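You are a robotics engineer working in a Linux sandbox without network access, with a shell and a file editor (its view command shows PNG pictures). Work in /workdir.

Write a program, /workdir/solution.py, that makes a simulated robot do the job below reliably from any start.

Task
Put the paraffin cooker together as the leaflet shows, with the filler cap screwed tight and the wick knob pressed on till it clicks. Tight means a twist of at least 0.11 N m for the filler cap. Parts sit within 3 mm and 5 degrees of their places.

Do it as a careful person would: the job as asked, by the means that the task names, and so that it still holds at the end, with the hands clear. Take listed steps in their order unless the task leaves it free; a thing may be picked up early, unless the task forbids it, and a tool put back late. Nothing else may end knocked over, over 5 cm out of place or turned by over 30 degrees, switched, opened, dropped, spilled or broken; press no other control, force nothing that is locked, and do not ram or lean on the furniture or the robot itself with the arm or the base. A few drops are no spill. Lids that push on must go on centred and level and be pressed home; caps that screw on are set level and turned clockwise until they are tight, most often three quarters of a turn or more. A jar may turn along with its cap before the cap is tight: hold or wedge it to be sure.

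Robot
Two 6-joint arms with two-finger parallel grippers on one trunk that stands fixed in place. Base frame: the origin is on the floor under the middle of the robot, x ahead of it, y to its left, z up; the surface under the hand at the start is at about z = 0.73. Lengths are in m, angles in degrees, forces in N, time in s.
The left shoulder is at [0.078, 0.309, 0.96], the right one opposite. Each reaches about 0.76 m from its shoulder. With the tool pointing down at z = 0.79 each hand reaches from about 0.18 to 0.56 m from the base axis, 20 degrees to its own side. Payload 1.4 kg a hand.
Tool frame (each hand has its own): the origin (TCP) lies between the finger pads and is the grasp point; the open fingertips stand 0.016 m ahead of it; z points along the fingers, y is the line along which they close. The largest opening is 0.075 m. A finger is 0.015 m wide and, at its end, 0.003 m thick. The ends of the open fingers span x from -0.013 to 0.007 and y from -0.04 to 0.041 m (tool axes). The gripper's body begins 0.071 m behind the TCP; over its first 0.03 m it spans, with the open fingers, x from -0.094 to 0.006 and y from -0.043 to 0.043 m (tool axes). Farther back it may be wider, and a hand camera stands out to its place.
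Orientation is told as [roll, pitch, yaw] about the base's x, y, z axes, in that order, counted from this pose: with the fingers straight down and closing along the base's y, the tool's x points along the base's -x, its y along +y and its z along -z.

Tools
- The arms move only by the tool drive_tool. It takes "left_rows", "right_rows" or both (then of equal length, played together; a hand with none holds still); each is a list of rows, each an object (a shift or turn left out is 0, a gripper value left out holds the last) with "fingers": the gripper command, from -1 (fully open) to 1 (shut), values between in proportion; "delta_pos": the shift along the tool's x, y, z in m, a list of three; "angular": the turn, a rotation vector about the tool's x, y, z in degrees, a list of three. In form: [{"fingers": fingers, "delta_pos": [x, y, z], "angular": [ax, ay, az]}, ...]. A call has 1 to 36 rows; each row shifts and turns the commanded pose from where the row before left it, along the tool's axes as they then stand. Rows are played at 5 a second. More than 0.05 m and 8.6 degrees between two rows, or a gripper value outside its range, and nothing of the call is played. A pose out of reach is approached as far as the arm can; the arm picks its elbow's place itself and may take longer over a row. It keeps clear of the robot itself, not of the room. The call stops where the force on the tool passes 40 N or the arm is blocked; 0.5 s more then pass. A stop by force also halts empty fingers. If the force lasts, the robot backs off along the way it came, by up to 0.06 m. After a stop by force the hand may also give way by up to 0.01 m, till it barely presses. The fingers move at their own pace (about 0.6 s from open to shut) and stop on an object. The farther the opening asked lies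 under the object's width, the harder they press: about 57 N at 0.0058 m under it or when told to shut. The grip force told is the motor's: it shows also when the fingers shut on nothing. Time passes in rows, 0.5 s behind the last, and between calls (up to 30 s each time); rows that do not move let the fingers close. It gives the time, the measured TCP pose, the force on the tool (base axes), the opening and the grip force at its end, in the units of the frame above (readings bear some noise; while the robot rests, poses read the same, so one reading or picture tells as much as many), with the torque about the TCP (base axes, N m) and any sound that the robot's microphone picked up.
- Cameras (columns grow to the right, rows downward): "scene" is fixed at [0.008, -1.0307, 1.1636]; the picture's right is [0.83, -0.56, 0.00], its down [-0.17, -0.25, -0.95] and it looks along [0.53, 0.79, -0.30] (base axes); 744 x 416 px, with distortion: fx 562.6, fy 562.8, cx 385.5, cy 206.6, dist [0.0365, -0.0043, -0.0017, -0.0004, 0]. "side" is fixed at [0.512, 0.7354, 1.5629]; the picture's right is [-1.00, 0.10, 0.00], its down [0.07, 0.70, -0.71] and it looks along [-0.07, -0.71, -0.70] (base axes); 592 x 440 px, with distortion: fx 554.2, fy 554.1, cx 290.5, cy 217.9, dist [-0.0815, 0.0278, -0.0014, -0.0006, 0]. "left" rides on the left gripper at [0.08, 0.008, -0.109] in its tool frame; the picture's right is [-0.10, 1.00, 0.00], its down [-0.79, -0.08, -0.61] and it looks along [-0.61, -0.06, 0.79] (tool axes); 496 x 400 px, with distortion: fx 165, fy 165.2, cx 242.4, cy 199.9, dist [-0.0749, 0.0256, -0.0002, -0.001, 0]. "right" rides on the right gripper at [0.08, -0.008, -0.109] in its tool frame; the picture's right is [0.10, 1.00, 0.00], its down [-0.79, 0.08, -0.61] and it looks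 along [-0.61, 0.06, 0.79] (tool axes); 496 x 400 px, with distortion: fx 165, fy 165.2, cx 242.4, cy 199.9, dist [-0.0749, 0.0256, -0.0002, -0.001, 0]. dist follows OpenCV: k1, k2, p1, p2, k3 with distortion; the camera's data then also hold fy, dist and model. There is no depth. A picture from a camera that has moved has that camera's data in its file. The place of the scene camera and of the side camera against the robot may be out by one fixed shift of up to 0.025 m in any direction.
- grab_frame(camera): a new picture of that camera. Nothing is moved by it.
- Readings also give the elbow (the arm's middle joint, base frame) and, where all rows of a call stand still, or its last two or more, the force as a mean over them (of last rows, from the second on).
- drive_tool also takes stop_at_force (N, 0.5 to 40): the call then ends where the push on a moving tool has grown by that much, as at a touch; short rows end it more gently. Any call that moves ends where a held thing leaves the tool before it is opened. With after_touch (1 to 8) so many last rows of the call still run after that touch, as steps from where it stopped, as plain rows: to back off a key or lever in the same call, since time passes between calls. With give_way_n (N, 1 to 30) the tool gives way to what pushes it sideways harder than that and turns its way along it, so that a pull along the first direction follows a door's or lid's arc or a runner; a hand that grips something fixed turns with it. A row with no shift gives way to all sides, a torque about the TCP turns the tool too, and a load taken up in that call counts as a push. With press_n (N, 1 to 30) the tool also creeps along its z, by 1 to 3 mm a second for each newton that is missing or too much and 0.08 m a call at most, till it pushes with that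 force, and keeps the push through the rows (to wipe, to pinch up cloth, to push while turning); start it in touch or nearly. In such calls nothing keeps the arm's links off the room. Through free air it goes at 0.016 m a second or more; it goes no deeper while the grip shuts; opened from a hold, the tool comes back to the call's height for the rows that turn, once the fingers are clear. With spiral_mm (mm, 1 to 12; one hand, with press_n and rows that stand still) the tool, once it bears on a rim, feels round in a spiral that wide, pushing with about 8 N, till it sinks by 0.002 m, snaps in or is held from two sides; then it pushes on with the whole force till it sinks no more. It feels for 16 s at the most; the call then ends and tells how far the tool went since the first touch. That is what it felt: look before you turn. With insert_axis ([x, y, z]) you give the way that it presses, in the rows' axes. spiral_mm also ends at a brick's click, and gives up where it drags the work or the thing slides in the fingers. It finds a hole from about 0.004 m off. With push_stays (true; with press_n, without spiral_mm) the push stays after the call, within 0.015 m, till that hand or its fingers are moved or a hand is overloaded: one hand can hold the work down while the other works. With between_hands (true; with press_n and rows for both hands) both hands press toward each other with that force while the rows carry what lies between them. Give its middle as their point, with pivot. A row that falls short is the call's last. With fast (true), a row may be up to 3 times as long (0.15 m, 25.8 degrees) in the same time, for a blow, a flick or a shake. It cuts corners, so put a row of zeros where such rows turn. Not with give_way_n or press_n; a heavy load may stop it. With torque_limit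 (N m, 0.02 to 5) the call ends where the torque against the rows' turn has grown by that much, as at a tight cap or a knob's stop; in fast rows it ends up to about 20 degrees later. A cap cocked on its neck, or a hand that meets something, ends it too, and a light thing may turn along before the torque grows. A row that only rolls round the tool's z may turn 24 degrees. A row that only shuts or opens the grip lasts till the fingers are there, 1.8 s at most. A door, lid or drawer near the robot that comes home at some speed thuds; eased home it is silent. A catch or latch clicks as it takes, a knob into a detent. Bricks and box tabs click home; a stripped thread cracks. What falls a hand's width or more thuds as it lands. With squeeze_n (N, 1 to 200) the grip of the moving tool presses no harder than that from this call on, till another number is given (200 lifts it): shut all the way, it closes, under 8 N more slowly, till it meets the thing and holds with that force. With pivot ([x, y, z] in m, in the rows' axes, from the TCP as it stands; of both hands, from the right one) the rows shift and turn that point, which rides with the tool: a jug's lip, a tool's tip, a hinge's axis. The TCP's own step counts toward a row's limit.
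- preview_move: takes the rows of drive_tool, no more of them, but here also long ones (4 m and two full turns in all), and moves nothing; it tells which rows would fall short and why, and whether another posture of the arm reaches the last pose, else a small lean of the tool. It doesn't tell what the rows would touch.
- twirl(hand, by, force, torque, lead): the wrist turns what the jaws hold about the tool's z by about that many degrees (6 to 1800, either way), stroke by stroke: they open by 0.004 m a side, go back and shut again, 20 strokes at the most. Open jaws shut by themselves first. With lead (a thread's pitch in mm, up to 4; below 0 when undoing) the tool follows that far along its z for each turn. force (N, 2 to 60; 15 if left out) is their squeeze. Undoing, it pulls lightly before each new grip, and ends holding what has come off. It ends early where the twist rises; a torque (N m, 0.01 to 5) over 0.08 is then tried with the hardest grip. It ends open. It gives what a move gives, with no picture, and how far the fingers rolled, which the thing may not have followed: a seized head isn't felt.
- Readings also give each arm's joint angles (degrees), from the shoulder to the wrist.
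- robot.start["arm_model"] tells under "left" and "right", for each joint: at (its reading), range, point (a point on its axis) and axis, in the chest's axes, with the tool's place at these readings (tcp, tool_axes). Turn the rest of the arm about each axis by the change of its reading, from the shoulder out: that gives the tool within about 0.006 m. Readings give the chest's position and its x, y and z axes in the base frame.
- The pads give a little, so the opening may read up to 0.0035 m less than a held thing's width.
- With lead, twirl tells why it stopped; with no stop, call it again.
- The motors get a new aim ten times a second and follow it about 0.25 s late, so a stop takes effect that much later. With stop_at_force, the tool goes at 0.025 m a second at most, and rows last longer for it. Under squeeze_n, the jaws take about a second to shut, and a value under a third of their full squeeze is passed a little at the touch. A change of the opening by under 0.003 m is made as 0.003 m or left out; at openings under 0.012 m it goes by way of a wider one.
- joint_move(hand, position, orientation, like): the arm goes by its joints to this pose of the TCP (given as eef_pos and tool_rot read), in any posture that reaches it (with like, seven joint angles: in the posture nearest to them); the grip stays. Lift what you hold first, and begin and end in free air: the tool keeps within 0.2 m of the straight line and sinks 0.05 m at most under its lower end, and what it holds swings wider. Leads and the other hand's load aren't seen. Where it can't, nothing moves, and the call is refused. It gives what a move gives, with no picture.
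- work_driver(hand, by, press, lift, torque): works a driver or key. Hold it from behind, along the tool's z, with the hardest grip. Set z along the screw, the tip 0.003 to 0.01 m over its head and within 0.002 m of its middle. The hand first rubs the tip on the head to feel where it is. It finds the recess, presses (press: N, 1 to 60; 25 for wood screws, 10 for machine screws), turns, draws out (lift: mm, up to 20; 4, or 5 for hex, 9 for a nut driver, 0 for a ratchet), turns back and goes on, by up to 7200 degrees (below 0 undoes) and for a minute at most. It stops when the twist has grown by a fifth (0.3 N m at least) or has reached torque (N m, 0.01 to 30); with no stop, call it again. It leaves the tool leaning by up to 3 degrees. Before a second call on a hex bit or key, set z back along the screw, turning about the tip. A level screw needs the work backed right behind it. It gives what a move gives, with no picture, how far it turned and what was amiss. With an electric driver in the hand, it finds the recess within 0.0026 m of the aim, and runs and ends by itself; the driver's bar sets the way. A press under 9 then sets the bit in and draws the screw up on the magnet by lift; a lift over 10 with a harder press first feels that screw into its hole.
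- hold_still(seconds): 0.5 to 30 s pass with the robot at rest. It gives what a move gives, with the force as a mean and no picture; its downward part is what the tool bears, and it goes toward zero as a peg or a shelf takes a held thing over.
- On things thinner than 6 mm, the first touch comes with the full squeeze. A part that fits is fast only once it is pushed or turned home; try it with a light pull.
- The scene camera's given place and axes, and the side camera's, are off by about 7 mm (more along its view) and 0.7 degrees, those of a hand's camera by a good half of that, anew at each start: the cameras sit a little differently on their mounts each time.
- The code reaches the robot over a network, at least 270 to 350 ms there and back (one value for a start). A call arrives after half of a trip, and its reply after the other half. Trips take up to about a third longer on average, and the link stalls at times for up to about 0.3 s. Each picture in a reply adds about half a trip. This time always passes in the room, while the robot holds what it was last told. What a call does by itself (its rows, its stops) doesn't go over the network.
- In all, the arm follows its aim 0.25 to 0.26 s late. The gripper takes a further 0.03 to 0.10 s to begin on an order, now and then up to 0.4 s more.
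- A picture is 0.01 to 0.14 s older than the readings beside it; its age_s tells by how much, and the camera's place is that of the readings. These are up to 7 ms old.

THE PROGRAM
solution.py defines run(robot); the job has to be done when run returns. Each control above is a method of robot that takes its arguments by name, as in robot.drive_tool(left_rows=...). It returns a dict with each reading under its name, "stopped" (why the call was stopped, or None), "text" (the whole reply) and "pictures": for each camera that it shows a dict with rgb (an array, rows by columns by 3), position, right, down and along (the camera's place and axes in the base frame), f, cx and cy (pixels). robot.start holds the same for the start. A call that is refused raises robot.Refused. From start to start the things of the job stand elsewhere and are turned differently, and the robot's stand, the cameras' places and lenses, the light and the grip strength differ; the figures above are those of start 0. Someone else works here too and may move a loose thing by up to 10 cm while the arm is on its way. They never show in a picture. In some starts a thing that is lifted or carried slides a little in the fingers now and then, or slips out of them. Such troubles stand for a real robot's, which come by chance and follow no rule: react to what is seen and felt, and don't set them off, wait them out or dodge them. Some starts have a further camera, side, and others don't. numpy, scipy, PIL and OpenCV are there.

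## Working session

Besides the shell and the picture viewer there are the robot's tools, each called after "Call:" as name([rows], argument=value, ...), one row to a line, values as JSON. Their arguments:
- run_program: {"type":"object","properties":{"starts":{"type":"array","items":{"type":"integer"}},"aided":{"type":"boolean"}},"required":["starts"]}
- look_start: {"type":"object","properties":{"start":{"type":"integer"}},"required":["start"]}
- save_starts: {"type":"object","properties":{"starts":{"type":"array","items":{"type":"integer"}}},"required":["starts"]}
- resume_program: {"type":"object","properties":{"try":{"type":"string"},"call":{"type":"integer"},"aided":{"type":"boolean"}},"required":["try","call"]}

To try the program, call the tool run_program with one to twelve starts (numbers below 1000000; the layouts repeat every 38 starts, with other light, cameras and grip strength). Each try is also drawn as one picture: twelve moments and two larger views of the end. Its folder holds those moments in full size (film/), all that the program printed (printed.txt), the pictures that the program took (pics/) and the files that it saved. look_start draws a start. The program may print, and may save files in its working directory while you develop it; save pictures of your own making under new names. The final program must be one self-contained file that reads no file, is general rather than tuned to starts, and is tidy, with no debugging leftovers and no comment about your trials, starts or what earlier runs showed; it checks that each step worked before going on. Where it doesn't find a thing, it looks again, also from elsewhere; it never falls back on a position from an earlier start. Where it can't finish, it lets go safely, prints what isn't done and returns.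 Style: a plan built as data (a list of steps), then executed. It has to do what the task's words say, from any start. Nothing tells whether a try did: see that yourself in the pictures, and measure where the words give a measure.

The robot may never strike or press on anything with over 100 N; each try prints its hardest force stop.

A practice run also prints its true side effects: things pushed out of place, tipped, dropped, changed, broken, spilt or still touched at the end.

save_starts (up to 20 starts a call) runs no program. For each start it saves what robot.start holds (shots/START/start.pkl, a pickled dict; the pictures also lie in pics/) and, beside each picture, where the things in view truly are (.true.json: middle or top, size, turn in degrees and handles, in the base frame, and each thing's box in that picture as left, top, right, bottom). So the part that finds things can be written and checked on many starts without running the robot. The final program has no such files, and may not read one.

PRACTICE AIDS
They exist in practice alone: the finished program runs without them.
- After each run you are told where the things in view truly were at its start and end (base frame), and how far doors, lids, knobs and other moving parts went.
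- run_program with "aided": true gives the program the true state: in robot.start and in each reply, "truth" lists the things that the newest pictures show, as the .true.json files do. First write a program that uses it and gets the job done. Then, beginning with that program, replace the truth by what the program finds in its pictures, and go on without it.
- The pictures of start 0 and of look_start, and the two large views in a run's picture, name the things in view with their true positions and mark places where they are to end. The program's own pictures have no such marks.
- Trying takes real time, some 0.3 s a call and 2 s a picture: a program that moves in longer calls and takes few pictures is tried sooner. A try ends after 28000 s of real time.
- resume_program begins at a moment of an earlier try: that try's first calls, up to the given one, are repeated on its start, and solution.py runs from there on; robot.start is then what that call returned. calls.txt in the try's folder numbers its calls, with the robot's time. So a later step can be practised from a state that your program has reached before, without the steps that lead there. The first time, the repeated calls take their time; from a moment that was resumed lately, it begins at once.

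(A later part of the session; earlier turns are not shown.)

```bash
cd /workdir; ls; ls src runs; wc -l src/*.py; cat build.sh
```

```text
__pycache__
ba.py
build.sh
dev.py
dev2.py
fake.py
mont.py
pics
rect.py
runs
shots
show.py
solution.py
src
start0
t1.py
t10.py
t11.py
t12.py
t13.py
t2.py
t3.py
t4.py
t5.py
t6.py
t7.py
t8.py
t9.py
tools_layout.py
v
runs:
003_start0
004_start2
004_start36
004_start4
005_start0
006_start2
006_start32
007_start2
007_start36
007_start37
007_start6
007_start7
007_start8
008_start6

src:
arm.py
devlog.py
geom.py
hand.py
kin0.py
motion.py
parts.py
shape.py
t_cal.py
t_ctl.py
track.py
view.py
work.py
x1.py
x2.py
  110 src/arm.py
   45 src/devlog.py
   77 src/geom.py
   48 src/hand.py
   75 src/kin0.py
  208 src/motion.py
   96 src/parts.py
  108 src/shape.py
   28 src/t_cal.py
   28 src/t_ctl.py
  275 src/track.py
   75 src/view.py
  193 src/work.py
   92 src/x1.py
   26 src/x2.py
 1484 total
#!/bin/bash
# build.sh [dev tails...]
cd /workdir/src; M="geom.py shape.py view.py hand.py parts.py arm.py track.py motion.py"
[ -f find.py ] && M="$M find.py"
M="$M work.py"
for f in "$@"; do M="$M $f.py"; done
cat $M > ../solution.py; python3 -m py_compile ../solution.py
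```

```bash
cd /workdir; cat src/geom.py src/shape.py src/view.py src/hand.py
```

```text
"""Assembles a paraffin cooker with two arms, steering by the hand cameras."""
import cv2
import numpy as np
from scipy.spatial import ConvexHull

# --------------------------------------------------------------------------- geometry

DEG = np.pi / 180
MM = 1e-3
TABLE = 0.73
UP = np.array([0.0, 0.0, 1.0])


def rot_x(a):
    c, s = np.cos(a), np.sin(a)
    return np.array([[1, 0, 0], [0, c, -s], [0, s, c]])


def rot_y(a):
    c, s = np.cos(a), np.sin(a)
    return np.array([[c, 0, s], [0, 1, 0], [-s, 0, c]])


def rot_z(a):
    c, s = np.cos(a), np.sin(a)
    return np.array([[c, -s, 0], [s, c, 0], [0, 0, 1]])


def rot_of(vector):
    return cv2.Rodrigues(np.array(vector, float))[0]


def vector_of(R):
    v = np.array([R[2, 1] - R[1, 2], R[0, 2] - R[2, 0], R[1, 0] - R[0, 1]]) / 2
    s, c = np.linalg.norm(v), (np.trace(R) - 1) / 2
    if s < 1e-6:
        return v if c > 0 else cv2.Rodrigues(np.array(R, float))[0].ravel()
    return v / s * np.arctan2(s, c)


def frame(p=(0, 0, 0), R=None):
    T = np.eye(4)
    T[:3, 3] = p
    if R is not None:
        T[:3, :3] = R
    return T


def inverse(T):
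    return frame(-T[:3, :3].T @ T[:3, 3], T[:3, :3].T)


def apply(T, points):
    return np.asarray(points, float) @ T[:3, :3].T + T[:3, 3]


def nudge(x):
    """The frame for a shift x[:3] and a turn x[3:]."""
    return frame(x[:3], rot_of(x[3:]))


def shifted(T, by):
    return frame(T[:3, 3] + by, T[:3, :3])


def unit(v):
    return v / (np.linalg.norm(v, axis=-1, keepdims=True) + 1e-12)


def wrap(a, period=2 * np.pi):
    return (a + period / 2) % period - period / 2


def angle_between(a, b):
    return np.arctan2(np.linalg.norm(np.cross(a, b)), np.dot(a, b))


# --------------------------------------------------------------------------- shapes

# Colour directions along which a material stands out from what lies behind it.
ANY, GREEN, RED, DARK, LIGHT, BRASS = range(6)
TINTS = np.array([[0, 0, 0], [-1.0, 0.9, 0.1], [0.7, -1.0, 0.0], [-0.58, -0.58, -0.58],
                  [0.58, 0.58, 0.58], [0.6, 0.3, -1.0]])


class Lathe:
    """A solid of revolution about an upright axis through `at`.

    The profile (r, z in mm) runs from the bottom outward, up and back in. `marks` has a letter
    for each corner: 's' is an edge where it is on the outline, 'c' is one wherever it is seen,
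    '.' is none. A capital makes the outline of the face that follows an edge too, as does '|'.
    """

    def __init__(self, profile, marks, tint=ANY, at=(0, 0)):
        self.rz = np.array(profile, float) * MM
        self.marks, self.tint = marks, tint
        self.at = np.array([at[0], at[1], 0.0]) * MM
        step = np.diff(self.rz, axis=0)
        self.normals = unit(np.c_[step[:, 1], -step[:, 0]])

    def edges(self, eye, spacing):
        """Points, tangents, outward directions and tints of the edges for an eye."""
        e, out = eye - self.at, []
        far, bearing = np.hypot(e[0], e[1]), np.arctan2(e[1], e[0])
        last = len(self.normals) - 1
        for i, ((r, z), mark) in enumerate(zip(self.rz, self.marks)):
            n0, n1 = self.normals[max(i - 1, 0)], self.normals[min(i, last)]
            if mark in 'sScC':
                count = int(np.clip(2 * np.pi * r / spacing, 14, 110))
                a = (np.arange(count) + 0.5) * 2 * np.pi / count
                radial = np.c_[np.cos(a), np.sin(a), 0 * a]
                dr, dz = radial @ e - r, e[2] - z
                outline = (n0[0] * dr + n0[1] * dz > 0) != (n1[0] * dr + n1[1] * dz > 0)
                keep = outline | (mark in 'cC')
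                n = unit(n0 + n1)
                out.append(np.c_[self.at + radial * r + UP * z, -np.sin(a), np.cos(a), 0 * a,
                                 radial * n[0] + UP * n[1], outline * self.tint][keep])
            if mark in 'SC|' and i <= last and abs(n1[0]) > 0.2:
                cosine = (r - n1[1] * (e[2] - z) / n1[0]) / max(far, 1e-9)
                if abs(cosine) < 0.98:
                    r1, z1 = self.rz[i + 1]
                    count = int(np.clip(np.hypot(r1 - r, z1 - z) / spacing, 2, 30))
                    t = ((np.arange(count) + 0.5) / count)[:, None]
                    for a in (bearing + np.arccos(cosine), bearing - np.arccos(cosine)):
                        radial = np.array([np.cos(a), np.sin(a), 0])
                        start, run = self.at + radial * r + UP * z, radial * (r1 - r) + UP * (z1 - z)
                        rest = np.r_[unit(run), radial * n1[0] + UP * n1[1], self.tint]
                        out.append(np.c_[start + t * run, np.tile(rest, (count, 1))])
        return out

    def first_hit(self, start, run):
        """For each ray start + t * run, the least t > 0 at which it meets the solid."""
        p = start - self.at
        (r0, z0), (dr, dz) = self.rz[:-1].T, np.diff(self.rz, axis=0).T
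        dz = np.where(np.abs(dz) < 2e-5, 2e-5, dz)
        k0, k1 = dz * r0 + dr * (p[:, 2:] - z0), dr * run[:, 2:]
        a = dz ** 2 * (run[:, :2] ** 2).sum(1)[:, None] - k1 ** 2
        b = dz ** 2 * (p[:, :2] * run[:, :2]).sum(1)[:, None] - k0 * k1
        c = dz ** 2 * (p[:, :2] ** 2).sum(1)[:, None] - k0 ** 2
        best = np.full(len(p), np.inf)
        with np.errstate(invalid='ignore', divide='ignore'):
            root = np.sqrt(b * b - a * c)
            for t in ((-b - root) / a, (-b + root) / a):
                s = (p[:, 2:] + t * run[:, 2:] - z0) / dz
                best = np.minimum(best, np.where((t > 0) & (s >= 0) & (s <= 1), t, np.inf).min(1))
        return best


class Block:
    """A convex solid, given by its corners in mm; `lines` are pairs of corners that show as edges."""

    def __init__(self, corners, lines=(), tint=ANY):
        self.corners = np.array(corners, float) * MM
        self.planes = np.unique(ConvexHull(self.corners).equations.round(7), axis=0)
        self.lines, self.tint = lines, tint

    def edges(self, eye, spacing):
        out = []
        for i, j in self.lines:
            a, b = self.corners[i], self.corners[j]
            faces = self.planes[np.abs(self.planes @ np.r_[(a + b) / 2, 1]) < 1e-5]
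            facing = faces @ np.r_[eye, 1] > 0
            if facing.any() and not facing.all():
                count = int(np.clip(np.linalg.norm(b - a) / spacing, 2, 30))
                t = ((np.arange(count) + 0.5) / count)[:, None]
                rest = np.r_[unit(b - a), unit(faces[:, :3].sum(0)), self.tint]
                out.append(np.c_[a + t * (b - a), np.tile(rest, (count, 1))])
        return out

    def first_hit(self, start, run, grow=0.0):
        height = start @ self.planes[:, :3].T + self.planes[:, 3] - grow
        slope = run @ self.planes[:, :3].T
        t = -height / np.where(np.abs(slope) < 1e-12, 1e-12, slope)
        enter = np.maximum(np.where(slope < 0, t, -np.inf).max(1), 0)
        leave = np.where(slope >= 0, t, np.inf).min(1)
        return np.where(enter < leave, enter, np.inf)


def box(low, high, turn=0.0, tint=ANY, shows=True):
    corners = np.array([(x, y, z) for x in (low[0], high[0]) for y in (low[1], high[1])
                        for z in (low[2], high[2])], float)
    lines = [(i, i | bit) for i in range(8) for bit in (1, 2, 4) if not i & bit]
    return Block(corners @ rot_z(turn).T, lines if shows else (), tint)


# --------------------------------------------------------------------------- pictures

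class Picture:
    """One camera picture with its lens; points are given in the camera's frame."""

    def __init__(self, data):
        self.rgb = np.asarray(data['rgb'], np.float32)
        self.smooth = cv2.GaussianBlur(self.rgb, (0, 0), 0.6)
        self.focal = np.array([data['f'], data.get('fy', data['f'])], float)
        self.centre = np.array([data['cx'], data['cy']], float)
        self.dist = np.array(data.get('dist', [0] * 5), float)
        u, _, vt = np.linalg.svd(np.array([data['right'], data['down'], data['along']], float).T)
        self.told = frame(data['position'], u @ vt)

    def project(self, X):
        z = np.maximum(X[..., 2], 1e-3)
        x, y = X[..., 0] / z, X[..., 1] / z
        k1, k2, p1, p2, k3 = self.dist
        r = x * x + y * y
        q = np.minimum(r, 4.5)
        k = 1 + q * (k1 + q * (k2 + q * k3))
        return np.stack([x * k + 2 * p1 * x * y + p2 * (r + 2 * x * x),
                         y * k + p1 * (r + 2 * y * y) + 2 * p2 * x * y], -1) * self.focal + self.centre

    def inside(self, uv, margin=4):
        rows, columns = self.rgb.shape[:2]
        return ((uv >= margin) & (uv < [columns - 1 - margin, rows - 1 - margin])).all(-1)

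    def sample(self, uv):
        flat = uv.reshape(-1, 2).astype(np.float32)
        count = len(flat)
        flat = np.r_[flat, np.zeros((-count % 512 or 512, 2), np.float32)].reshape(-1, 512, 2)
        values = cv2.remap(self.smooth, flat, None, cv2.INTER_LINEAR, borderMode=cv2.BORDER_REPLICATE)
        return values.reshape(-1, 3)[:count].reshape(uv.shape[:-1] + (3,))

    def across(self, X, tangent, outward):
        """Picture places of edge points and the edges' outward normals there."""
        uv = self.project(X)
        t = unit(self.project(X + 1e-4 * tangent) - uv)
        n = np.stack([t[..., 1], -t[..., 0]], -1)
        side = ((self.project(X + 1e-4 * outward) - uv) * n).sum(-1, keepdims=True)
        return uv, np.where(side < 0, -n, n)

    def contrast(self, uv, normal, tint, offsets):
        """How strong an edge of the right colour is at each offset along the normals."""
        steps = np.r_[offsets[0] - 0.5, offsets, offsets[-1] + 0.5]
        places = uv[:, None] + normal[:, None] * steps[:, None]
        along = 0.8 * np.c_[-normal[:, 1], normal[:, 0]][:, None]
        values = (self.sample(places + along) + self.sample(places - along)) / 2
        return edge_strength(values[:, :-2] - values[:, 2:], tint[:, None])


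def edge_strength(step, tint):
    """The part of a colour step (inside less outside) that speaks for an edge of this tint."""
    return np.where(tint == ANY, np.linalg.norm(step, axis=-1), (step * TINTS[tint]).sum(-1) * 1.5)


def hidden(solids, points, eye):
    """Which points the solids hide from the eye; all in the solids' frame."""
    run = eye - points
    out = np.zeros(len(points), bool)
    for solid in solids:
        out |= solid.first_hit(points, run) < 1
    return out


def edge_points(solids, eye, spacing):
    """The edge points of a shape that the shape itself leaves in view."""
    rows = [r for solid in solids for r in solid.edges(eye, spacing)]
    if not rows:
        return np.zeros((0, 10))
    E = np.concatenate(rows)
    return E[~hidden(solids, E[:, :3] + 0.4 * MM * E[:, 6:9], eye)]


# --------------------------------------------------------------------------- the hand's shape

WIDEST = 0.075
# Cuts through a finger, in mm in the tool frame: z, least x, thickness.
FINGER = np.array([(16, -11, 3), (0, -24, 6), (-20, -37, 11), (-40, -57, 19), (-59, -92, 25), (-71, -92, 25)])
FINGER_FRONT = 7
PINCH = np.array([-1.0, 0.0, 6.0]) * MM


def hand_blocks(opening):
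    """Convex pieces of the gripper in the tool frame, for telling what it hides."""
    blocks = [box((-94, -45, -101), (8, 45, -60), shows=False),
              box((-80, -31, -230), (-13, 31, -101), shows=False)]
    for side in (-1, 1):
        for pair in zip(FINGER, FINGER[1:]):
            blocks.append(Block([(x, side * (opening / MM / 2 + y), z) for z, back, thick in pair
                                 for x in (back, FINGER_FRONT) for y in (0, thick)]))
    return blocks


def hand_balls(opening):
    """Balls (x, y, z, radius) that fill the fingers, the gripper's body, the wrist and the camera."""
    balls = []
    for z in (14.5, 11, 7, 2, -4, -11, -19, -28, -38, -50, -62):
        back, thick = (np.interp(-z, -FINGER[:, 0], FINGER[:, k]) for k in (1, 2))
        r = thick / 2
        for x in np.linspace(back + r, FINGER_FRONT - r, int(np.clip((FINGER_FRONT - back) / thick, 2, 4))):
            balls += [(x, side * (opening / MM / 2 + r), z, r) for side in (-1, 1)]
    balls += [(x, y, z, 15) for x in (-81, -56, -31, -6) for y in (-32, 0, 32) for z in (-74, -89)]
    balls += [(-46, 0, z, 37) for z in (-120, -150, -180, -210)]
    balls += [(x, 0, -122, 10) for x in (10, 30, 50)] + [(87, y, -118, 17) for y in (-8, 8)]
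    return np.array(balls, float) * MM


def finger_edges():
    """Points on the outline of the open fingers, as the hand's camera sees it."""
    heights = np.array([16.4, 8, 0, -10, -20, -30, -40])
    inner = np.c_[[-10.5, -18.3, -24.1, -30.2, -36.4, -42.6], np.full(6, 39.1), heights[:6]]
    outer = np.c_[[5.7, 5.7, 6.1, 5.9, 6.7, 6.4, 6.9], [40.8, 42.3, 43.5, 45.2, 48.3, 53.1, 56.5], heights]
    rows = []
    for side in (-1, 1):
        for line, outward in ((inner * [1, side, 1], -side), (outer * [1, side, 1], side)):
            for a, b in zip(line, line[1:]):
                rows += [np.r_[(a + t * (b - a)) * MM, unit(b - a), 0, outward, 0, DARK] for t in (0.25, 0.75)]
        rows.append(np.r_[np.array([5.7, 40 * side, 16.4]) * MM, 0, 1, 0, 0, 0, 1, DARK])
    return np.array(rows)
```

```bash
cd /workdir; cat src/parts.py src/arm.py
```

```text
# --------------------------------------------------------------------------- the parts

class Grip:
    """A way to hold a part; lengths in mm.

    The fingers, `width` apart, reach down to `tip` over the part's foot. They pinch at `ahead` and
    `aside` of its axis, seen along the hand's heading, and stand off by `gap` while they are open.
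    """

    def __init__(self, width, tip, gap=9, ahead=0, aside=0, square=False):
        self.width, self.tip = width * MM, tip * MM
        self.opening = min((width + 2 * gap) * MM, WIDEST)
        self.offset = np.array([ahead, aside, 0]) * MM
        self.square = square

    def tool(self, foot, yaw, lean):
        """The tool's frame for this grip on an upright part."""
        R = attitude(yaw, lean)
        corners = np.array([(FINGER_FRONT, 0, 16), (FINGER[0, 1], 0, 16)]) * MM
        height = self.tip - ((corners - PINCH) @ R[2]).min()
        return frame(foot + rot_z(yaw) @ self.offset + height * UP - R @ PINCH, R)


class Kind:
    """What one sort of thing looks like, what room it takes and how it is held.

    `bulk` lists upright rings (x, y, inner radius, outer radius, foot, top) and `slabs` boxes
    (least corner, greatest corner), in mm. `keyed` things repeat only every quarter turn.
    """

    def __init__(self, radius, height, solids, bulk=None, slabs=(), grips=(), keyed=False):
        self.radius, self.height = radius * MM, height * MM
        self.solids, self.grips, self.keyed = solids, grips, keyed
        self.middle = UP * self.height / 2
        self.size = np.hypot(self.radius, self.height / 2) * 1.05
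        rings = [(0, 0, 0, radius, 0, height)] if bulk is None else bulk
        rows = [(x, y, (z0 + z1) / 2, (r1 - r0) / 2 if r0 else r1, 1e4, (z1 - z0) / 2, (r1 + r0) / 2 if r0 else 0)
                for x, y, r0, r1, z0, z1 in rings]
        rows += [(*np.add(low, high) / 2, *np.subtract(high, low) / 2, -1) for low, high in slabs]
        self.bulk = np.array(rows, float) * MM
        count = int(np.clip(radius / 2.5, 6, 28))
        a = np.arange(count) * 2 * np.pi / count
        self.balls = np.array([(self.radius * np.cos(b), self.radius * np.sin(b), z, 0) for b in a
                               for z in np.linspace(0, self.height, 2 + int(height / 40))])


def tube(inner, outer, height, tint=ANY):
    return Lathe([(inner, 0), (outer, 0), (outer, height), (inner, height), (inner, 0)], '.Scc.', tint)


def puck(radius, height, tint):
    return Lathe([(0, 0), (radius, 0), (radius, height), (0, height)], '.Ss.', tint)


NECK, SPINDLE = (0, 76.9), (-76.9, 0)
SOCKETS = [(56.55 * x, 56.55 * y) for x in (1, -1) for y in (1, -1)]
RACK_HOLES = [(x, 0) for x in (-67.5, -22.5, 22.5, 67.5)]

TANK = Kind(99, 86, [
    Lathe([(0, 0), (88, 0), (95.8, 6), (99.2, 22), (97.3, 41.6), (92.7, 51.4), (50, 53), (50, 64.5)],
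          '..ssss..', GREEN),
    Lathe([(50, 64.5), (54.8, 64.5), (54.8, 74.8), (52, 74.8), (52, 68), (26.5, 68), (26.5, 73.5), (23.6, 73.5),
           (23.6, 52), (17.9, 52), (17.9, 72.2), (13.2, 72.2), (13.2, 82.7), (0, 82.7)], '..c....c..c.s.'),
    Lathe([(12.4, 50), (12.4, 78.4), (9.4, 78.4), (9.4, 50)], '|cc.', ANY, NECK),
    Lathe([(6.6, 50), (6.6, 70.3), (2.2, 70.3), (2.2, 86), (0, 86)], '|c|s.', ANY, SPINDLE),
    *(Lathe([(9.6, 50), (9.6, 75), (6.3, 75), (6.3, 50)], '|cc.', ANY, at) for at in SOCKETS)],
    bulk=[(0, 0, 0, 99, 0, 53), (0, 0, 0, 55, 0, 75), (0, 0, 0, 14, 0, 83), (*NECK, 0, 12.5, 0, 79),
          (*SPINDLE, 0, 6.6, 0, 86), *((*at, 0, 9.6, 0, 75) for at in SOCKETS)], keyed=True)
STRAINER = Kind(12, 32, [Lathe([(0, 0), (8.2, 0), (8.2, 22), (11.9, 22), (11.9, 32), (6.5, 32), (6.5, 3), (0, 3)],
                               '.S.Scc..')], grips=[Grip(24, 22.5)])
KNOB = Kind(15, 19, [puck(15, 19, ANY)], grips=[Grip(30, 4)])
CAP = Kind(17, 23, [puck(17, 23, RED)], grips=[Grip(34, 5)])
CARRIER = Kind(22.6, 38, [Lathe([(18.2, 0), (22.6, 0), (22.6, 23), (22.6, 38), (18.2, 38), (18.2, 0)], '.SCcc.')],
               grips=[Grip(45, 21)])
INNER_TUBE = Kind(18, 85, [tube(14.6, 17.8, 85)], grips=[Grip(36, 50)])
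OUTER_TUBE = Kind(30, 84, [tube(26.8, 29.9, 84)], grips=[Grip(60, 52)])
JACKET = Kind(50, 94, [tube(47.5, 49.6, 94)], bulk=[(0, 0, 47, 50, 0, 94)],
              grips=[Grip(3, 72, gap=6, aside=y) for y in (-48.5, 48.5)])
SPREADER = Kind(24, 27, [Lathe([(0, 0), (13, 0), (13, 10.4), (23.5, 10.4), (23.5, 12.4), (5.9, 12.4), (5.9, 26.5),
                                (0, 26.5)], '...ss|c.')],
                bulk=[(0, 0, 0, 24, 0, 12.5), (0, 0, 0, 6, 0, 27)], grips=[Grip(12, 15)])
LEG = Kind(6, 125, [Lathe([(0, 0), (4, 0), (6, 2), (6, 123), (4, 125), (0, 125)], '.sS.s.')],
           grips=[Grip(12, 98)])
TOP = Kind(99, 28, [Lathe([(55.7, 11.6), (98.5, 11.6), (98.5, 28.5), (96, 28.5), (96, 15), (55.7, 15), (55.7, 11.6)],
                          'sSs..s.', GREEN)],
           bulk=[(0, 0, 55, 99, 0, 15), (0, 0, 95, 99, 0, 28)],
           grips=[Grip(44, 4, aside=y) for y in (-77, 77)], keyed=True)
POT_STAND = Kind(92.5, 30, [Lathe([(84.5, 0), (92.5, 0), (92.5, 7), (84.5, 7), (84.5, 0)], 'ssss.', DARK),
                            *(box((38, -2, 7), (92, 2, 30), k * np.pi / 2, DARK) for k in range(4))],
                 bulk=[(0, 0, 84, 92.5, 0, 7)],
                 slabs=[((38, -2, 0), (92, 2, 30)), ((-92, -2, 0), (-38, 2, 30)),
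                        ((-2, 38, 0), (2, 92, 30)), ((-2, -92, 0), (2, -38, 30))],
                 grips=[Grip(4, 8, ahead=x, square=True) for x in (-55, 50)], keyed=True)
RACK = Kind(92, 28, [box((-89, -17, 0), (89, 17, 28))], bulk=[], slabs=[((-90, -18, 0), (90, 18, 29))], keyed=True)


# --------------------------------------------------------------------------- the arms

UPPER, FORE, LINK, NOSE, OFFSET, BEND = 0.264, 0.2523, 0.074, 0.1664, 0.044, 13.76 * DEG
DOWN = np.diag([-1.0, 1.0, -1.0])
LOWEST = np.array([-140, -80, 22, -85, -84, -113]) * DEG
HIGHEST = np.array([140, 115, 170, 85, 84, 113]) * DEG


def attitude(yaw, lean):
    """The tool's axes, fingers closing on a level line and leaning away from the camera."""
    return rot_z(yaw) @ rot_y(-lean) @ DOWN


class Arm:
    """Kinematics of one arm, and its errors as the tracker has estimated them.

    `errors` holds the joints' offsets (6), the base's shift and turn (6), the give of four joints
    under their load (4), the camera's seat (6) and what is left over in the present pose (6).
    """

    SPREAD = np.r_[np.array([1.5, 1.2, 1.2, 2.5, 2.0, 1.5]) * DEG, 0.013, 0.006, 0.003,
                   np.array([0.7, 1.0, 1.2]) * DEG, np.array([0.1, 0.2, 0.5, 0.3]) * DEG,
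                   0.0025, 0.003, 0.006, np.full(3, 0.4 * DEG), np.full(3, 0.0006), np.full(3, 0.2 * DEG)]
    SEAT, REST = slice(16, 22), slice(22, 28)

    def __init__(self, name):
        self.name = name
        self.side = 1 if name == 'left' else -1
        self.base = np.array([0.06, 0.3 * self.side, 0.96])
        self.errors = np.zeros(28)
        self.errors[12:16] = np.array([0.03, 0.12, 0.5, 0.3]) * DEG
        self.slots = self.mount = self.reading = self.seen_at = None
        self.opening = 0.075

    def chain(self, q):
        """The tool's frame and the places of shoulder, elbow and the two wrist joints."""
        A = rot_z(q[0])
        joints = [self.base + 0.02 * A[:, 0]]
        for a, length in ((q[1], UPPER), (q[1] + q[2] - BEND, FORE), (q[1] + q[2] + q[3], LINK)):
            joints.append(joints[-1] + length * (np.sin(a) * A[:, 0] + np.cos(a) * UP))
        R = A @ rot_y(q[1] + q[2] + q[3] - np.pi) @ rot_x(q[4]) @ DOWN @ rot_z(q[5])
        return frame(joints[-1] + NOSE * R[:, 2] + OFFSET * R[:, 0], R), np.array(joints)

    def solve(self, T):
        """Joint angles for a tool frame, and their least room to a limit (below 0: out of reach)."""
        R = T[:3, :3]
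        w = T[:3, 3] - NOSE * R[:, 2] - OFFSET * R[:, 0] - self.base
        bearing = np.arctan2(w[1], w[0])
        local = rot_z(-bearing) @ R
        sway = np.arcsin(np.clip(local[1, 2], -1, 1))
        pitch = np.arctan2(local[0, 2], local[2, 2]) % (2 * np.pi)
        M = (rot_y(pitch - np.pi) @ rot_x(sway) @ DOWN).T @ local
        r, z = np.hypot(w[0], w[1]) - 0.02 - LINK * np.sin(pitch), w[2] - LINK * np.cos(pitch)
        cosine = (r * r + z * z - UPPER ** 2 - FORE ** 2) / (2 * UPPER * FORE)
        fold = np.arccos(np.clip(cosine, -1, 1))
        lift = np.arctan2(r, z) - np.arctan2(FORE * np.sin(fold), UPPER + FORE * np.cos(fold))
        q = np.array([bearing, lift, fold + BEND, pitch - lift - fold - BEND, sway, np.arctan2(M[1, 0], M[0, 0])])
        return q, self.room(q) - max(abs(cosine) - 1, 0) * 10

    @staticmethod
    def room(q):
        """The least angle to a joint's limit; near full stretch the elbow's counts for less."""
        return min(((q - LOWEST) * [1, 1, 0.3, 1, 1, 1]).min(), (HIGHEST - q).min())

    def footing(self, errors):
        return frame(self.base) @ nudge(errors[6:12]) @ frame(-self.base)

    def actual(self, reading, errors=None):
        """Where the tool truly is when it reads so."""
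        e = self.errors if errors is None else errors
        q = self.solve(reading)[0]
        tool, joints = self.chain(q)
        centres = np.r_[(joints[:-1] + joints[1:]) / 2, [joints[3], apply(tool, (-0.04, 0, -0.09))]]
        weights = -9.81 * np.array([1.5, 1.0, 0.45, 0.4, 0.7])[:, None] * UP
        across = rot_z(q[0])[:, 1]
        axes = (across, across, across, rot_z(q[0]) @ rot_y(q[1] + q[2] + q[3] - np.pi)[:, 0])
        load = np.array([np.cross(centres[j:] - joints[j], weights[j:]).sum(0) @ axes[j] for j in range(4)])
        bent = q + e[:6] + np.r_[0, e[12:16] * (load - [8.0, 5.0, 0.4, 0.0]), 0]
        return self.footing(e) @ self.chain(bent)[0] @ inverse(tool) @ reading @ nudge(e[self.REST])

    def reading_for(self, T):
        """What the tool has to read in order to be truly at T."""
        reading = T
        for _ in range(3):
            reading = reading @ inverse(self.actual(reading)) @ T
        return reading

    def posture(self, T):
        """Roughly the joint readings that put the tool truly at T, and their room to the limits."""
        q, room = self.solve(inverse(self.footing(self.errors)) @ T)
        q = q - self.errors[:6]
        return q, room if room < -5 * DEG else min(self.room(q), room + 5 * DEG)

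    def balls(self, q, load):
        """Balls that fill the forearm and `load` (given in the tool frame) at these joint readings."""
        tool, joints = self.chain(q + self.errors[:6])
        links = [joints[1], (joints[1] + joints[2]) / 2, joints[2], joints[3]]
        places = apply(self.footing(self.errors), np.r_[apply(tool, load[:, :3]), links])
        return np.c_[places, np.r_[load[:, 3], np.full(4, 0.045)]]

    @property
    def tool(self):
        return self.actual(self.reading)

    @property
    def eye(self):
        """The camera's frame in the tool's."""
        return self.mount @ nudge(self.errors[self.SEAT])
```

```bash
cd /workdir; cat src/track.py
```

```text
# --------------------------------------------------------------------------- tracking

def adjoint(T):
    R, (x, y, z) = T[:3, :3], T[:3, 3]
    return np.block([[R, np.array([[0, -z, y], [z, 0, -x], [-y, x, 0]]) @ R], [np.zeros((3, 3)), R]])


def twist(T):
    return np.r_[T[:3, 3], vector_of(T[:3, :3])]


def spread_of(sideways, upward, tilt, turn):
    """Standard deviations of a pose, from mm and degrees."""
    return np.array([sideways * MM, sideways * MM, upward * MM, tilt * DEG, tilt * DEG, turn * DEG])


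class Thing:
    """A rigid thing; its pose is told in its parent: an arm's tool, another thing, or the base."""

    def __init__(self, name, kind):
        self.name, self.kind = name, kind
        self.parent = self.pose = self.slots = None

    @property
    def world(self):
        if self.parent is None:
            return self.pose
        return (self.parent.tool if isinstance(self.parent, Arm) else self.parent.world) @ self.pose

    @property
    def place(self):
        return self.world[:3, 3]


class Shot:
    """A hand camera's picture with the readings that go with it."""

    def __init__(self, arm, data):
        self.arm, self.picture = arm, Picture(data)
        if arm.mount is None:
            arm.mount = inverse(arm.reading) @ self.picture.told
        self.reading = arm.reading = self.picture.told @ inverse(arm.mount)
        self.blocks = hand_blocks(arm.opening)

    @property
    def camera(self):
        return self.arm.actual(self.reading) @ self.arm.eye

    def blocked(self, X, grow=0.003):
        """Which points (camera frame) are out of the picture or behind the gripper."""
        out = ~self.picture.inside(self.picture.project(X), 5) | (X[:, 2] < 0.42 * np.linalg.norm(X, axis=1))
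        eye = self.arm.eye
        points = apply(eye, X)
        near = np.flatnonzero(~out & (points[:, 0] - eye[0, 3] < -0.45 * (points[:, 2] - eye[2, 3])))
        for block in self.blocks if len(near) else ():
            out[near] |= block.first_hit(points[near], eye[:3, 3] - points[near], grow) < 1
        return out


class Fit:
    """How a shape's edges sit in one picture: a correction to its pose, and how well they agree."""

    def __init__(self, shift, information=None, pull=None, quality=0.0, count=0):
        self.shift, self.information, self.pull = shift, information, pull
        self.quality, self.count = quality, count


def edge_offsets(picture, uv, normal, tint, width):
    """How far along its normal each edge point finds its edge, and how surely."""
    reach = max(2, round(2.5 * width))
    offsets = np.arange(-reach, reach + 0.01, 0.5)
    strength = picture.contrast(uv, normal, tint, offsets)
    a, b, c = strength[:, :-2], strength[:, 1:-1], strength[:, 2:]
    peak = np.where((b > a) & (b >= c) & (b > 5), b, 0)
    place = offsets[1:-1] + np.clip(0.25 * (a - c) / np.minimum(a - 2 * b + c, -1e-6), -0.3, 0.3)
    weight = peak / (peak + 15) * np.exp(-place ** 2 / (2 * width ** 2)) * peak / (peak.max(1, keepdims=True) + 1e-6)
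    total = weight.sum(1)
    return (weight * place).sum(1) / (total + 1e-9), total / (total + 0.25)


def fit_edges(picture, pose, points_for, prior, middle):
    """Moves a pose (camera frame) onto the picture's edges, as far as its covariance allows."""
    def in_picture(E, T):
        X = apply(T, E[:, :3])
        uv, normal = picture.across(X, E[:, 3:6] @ T[:3, :3].T, E[:, 6:9] @ T[:3, :3].T)
        return X, uv, normal

    def motion(P, T):
        ways = np.concatenate([np.tile(np.eye(3), (len(P), 1, 1)), np.cross(np.eye(3)[None], P[:, None])], 1)
        X = apply(T, P)
        return (picture.project(X[:, None] + 1e-5 * ways @ T[:3, :3].T) - picture.project(X)[:, None]) / 1e-5

    shift = np.zeros(6)
    E = points_for(pose)
    if len(E) < 10:
        return Fit(shift, count=len(E))
    G = motion(np.array([middle]), pose)[0].T
    wander = G @ prior @ G.T
    sigma = np.sqrt(np.linalg.eigvalsh(wander)[1])
    left = prior
    if sigma > 0.9:
        steps = np.arange(-1, 1.01, 1 / np.clip(np.ceil(3.5 * sigma), 4, 24)) * min(3.5 * sigma, 36)
        moves = np.stack(np.meshgrid(steps, steps), -1).reshape(-1, 2)
        some = E[::len(E) // 120 + 1]
        _, uv, normal = in_picture(some, pose)
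        at = uv + moves[:, None]
        strength = edge_strength(picture.sample(at - 1.3 * normal) - picture.sample(at + 1.3 * normal),
                                 some[None, :, 9].astype(int))
        cost = (moves @ np.linalg.inv(wander + np.eye(2)) * moves).sum(1)
        gain = prior @ G.T @ np.linalg.inv(wander + 0.05 * np.eye(2))
        shift = gain @ moves[np.argmax((strength / (np.abs(strength) + 25)).mean(1) - 0.006 * cost)]
        left = prior - gain @ G @ prior
    ways = motion(E[:, :3], pose)
    width = np.clip(np.sqrt(np.einsum('nik,ij,njk->n', ways, left, ways).mean()), 1.3, 4.0)
    stiffness = np.linalg.inv(prior)
    widths = np.r_[np.geomspace(width, 0.8, int(4 + 2 * width)), 0.8, 0.8]
    for i, width in enumerate(widths):
        T = pose @ nudge(shift)
        if i % 4 == 0:
            E = points_for(T)
            if len(E) < 10:
                return Fit(shift, count=len(E))
        _, uv, normal = in_picture(E, T)
        offset, weight = edge_offsets(picture, uv, normal, E[:, 9].astype(int), width)
        # Blur swells or shrinks an outline as a whole, so that is fitted along with the pose.
        J = np.c_[(motion(E[:, :3], T) * normal[:, None]).sum(-1), np.ones(len(E))]
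        H, g = J.T @ (J * weight[:, None]), J.T @ (weight * offset)
        swell = H[6, 6] + 1 / 0.15 ** 2
        information = H[:6, :6] - np.outer(H[:6, 6], H[:6, 6]) / swell
        pull = g[:6] - H[:6, 6] * g[6] / swell + information @ shift
        shift = np.linalg.solve(information + stiffness, pull)
    return Fit(shift, information, pull, weight.mean(), len(E))


class Tracker:
    """A Kalman filter over the arms' errors and the poses of the things."""

    def __init__(self, arms, things):
        self.arms, self.things = arms, things
        used = 0
        for item in [*arms, *things]:
            size = 28 if isinstance(item, Arm) else 6
            item.slots = slice(used, used + size)
            used += size
        self.cov = np.zeros((used, used))
        for arm in arms:
            self.reset(arm.slots, Arm.SPREAD)

    def reset(self, slots, spread):
        self.cov[slots, :] = 0
        self.cov[:, slots] = 0
        self.cov[slots, slots] = np.diag(spread ** 2)

    def put(self, thing, parent, pose, spread):
        thing.parent, thing.pose = parent, pose
        self.reset(thing.slots, spread)

    def loosen(self, thing, spread, about=(0, 0, 0)):
        A = adjoint(frame(about))
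        self.cov[thing.slots, thing.slots] += A @ np.diag(spread ** 2) @ A.T

    def known(self):
        return [thing for thing in self.things if thing.pose is not None]

    def arrive(self, arm, reading):
        """Forgets the arm's leftover error, the more the farther it has moved."""
        if arm.seen_at is not None:
            moved = twist(inverse(arm.seen_at) @ reading)
            keep = np.exp(-np.linalg.norm(moved[:3]) / 0.12 - np.linalg.norm(moved[3:]) / 0.4) * 0.97
            rest = slice(arm.slots.stop - 6, arm.slots.stop)
            arm.errors[Arm.REST] *= keep
            self.cov[rest, :] *= keep
            self.cov[:, rest] *= keep
            self.cov[rest, rest] += np.diag(Arm.SPREAD[Arm.REST] ** 2) * (1 - keep ** 2)
        arm.seen_at = reading

    def sensitivity(self, item, reading=None):
        """How the state moves a tool or a thing, in its own frame."""
        J = np.zeros((6, len(self.cov)))
        if isinstance(item, Arm):
            reading = item.reading if reading is None else reading
            back = inverse(item.actual(reading))
            for k in range(16):
                errors = item.errors.copy()
                errors[k] += 1e-5
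                J[:, item.slots.start + k] = twist(back @ item.actual(reading, errors)) / 1e-5
            J[:, item.slots.stop - 6:item.slots.stop] = np.eye(6)
            return J
        if item.parent is not None:
            J += adjoint(inverse(item.pose)) @ self.sensitivity(item.parent)
        J[:, item.slots] += np.eye(6)
        return J

    def correct(self, J, information, pull):
        """Takes in a measurement of J @ state, given by its information and information * value."""
        PJ = self.cov @ J.T
        gain = PJ @ np.linalg.inv(np.eye(len(J)) + information @ J @ PJ)
        step = gain @ pull
        self.cov = self.cov - gain @ information @ PJ.T
        self.cov = (self.cov + self.cov.T) / 2
        for arm in self.arms:
            arm.errors = arm.errors + step[arm.slots]
        for thing in self.known():
            thing.pose = thing.pose @ nudge(step[thing.slots])

    def reparent(self, thing, parent):
        """Leaves a thing where it is but lets it go with another parent from now on."""
        world, J = thing.world, self.sensitivity(thing)
        thing.parent, thing.pose = parent, np.eye(4)
        thing.pose = inverse(thing.world) @ world
        if parent is not None:
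            J -= adjoint(inverse(thing.pose)) @ self.sensitivity(parent)
        A = np.eye(len(self.cov))
        A[thing.slots] = J
        self.cov = A @ self.cov @ A.T

    def covered(self, camera, X, but):
        """Which points (camera frame) lie behind other things."""
        out = np.zeros(len(X), bool)
        for other in self.known():
            if other is not but:
                T = inverse(other.world) @ camera
                points, eye = apply(T, X), T[:3, 3]
                run = eye - points
                t = np.clip(((other.kind.middle - points) * run).sum(1) / (run * run).sum(1), 0, 1)
                near = np.linalg.norm(points + t[:, None] * run - other.kind.middle, axis=1) < other.kind.size
                if near.any():
                    out[near] |= hidden(other.kind.solids, points[near] + 0.003 * run[near], eye)
        return out

    def points_in_view(self, shot, thing, pose, camera):
        eye = inverse(pose)[:3, 3]
        E = edge_points(thing.kind.solids, eye, 2.5 * np.linalg.norm(eye - thing.kind.middle) / shot.picture.focal[0])
        E = E[~shot.blocked(apply(pose, E[:, :3]), 0.001 if thing.parent is shot.arm else 0.003)]
        return E[~self.covered(camera, apply(pose, E[:, :3] + 0.4 * MM * E[:, 6:9]), thing)]

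    def measure(self, shot, thing, slack=None):
        """Fits a thing to a picture without changing the state."""
        arm, camera = shot.arm, shot.camera
        pose = inverse(camera) @ thing.world
        seen = adjoint(inverse(arm.eye)) @ self.sensitivity(arm, shot.reading)
        seen[:, arm.slots.start + 16:arm.slots.start + 22] += np.eye(6)
        J = self.sensitivity(thing) - adjoint(inverse(pose)) @ seen
        A = adjoint(frame(thing.kind.middle))
        floor = A @ np.diag(spread_of(0.12, 0.2, 0.15, 0.15) ** 2) @ A.T
        prior = J @ self.cov @ J.T + floor + (0 if slack is None else A @ np.diag(slack ** 2) @ A.T)
        fit = fit_edges(shot.picture, pose, lambda T: self.points_in_view(shot, thing, T, camera),
                        prior, thing.kind.middle)
        fit.J, fit.floor = J, floor
        fit.surprise = np.sqrt(fit.shift @ np.linalg.solve(prior, fit.shift))
        return fit

    def accept(self, fit):
        blunt = np.linalg.inv(np.eye(6) + fit.information @ fit.floor)
        self.correct(fit.J, blunt @ fit.information, blunt @ fit.pull)

    def constrain(self, thing, rows, values, spreads):
        """Takes in that `rows` of a small change to the thing's pose have these values."""
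        J = np.zeros((len(rows), len(self.cov)))
        J[:, thing.slots] = rows
        self.correct(J, np.diag(1 / np.square(spreads)), np.divide(values, np.square(spreads)))

    def seat_camera(self, shot):
        """Learns how the camera sits on the hand from the outline of the open fingers."""
        arm, E = shot.arm, finger_edges()
        J = np.zeros((6, len(self.cov)))
        J[:, arm.slots.start + 16:arm.slots.start + 22] = -adjoint(arm.eye)
        floor = np.diag(spread_of(0.5, 0.7, 0.3, 0.3) ** 2)
        fit = fit_edges(shot.picture, inverse(arm.eye), lambda T: E, J @ self.cov @ J.T + floor, np.zeros(3))
        fit.J, fit.floor = J, floor
        if fit.quality > 0.5:
            self.accept(fit)
        return fit.quality > 0.5
```

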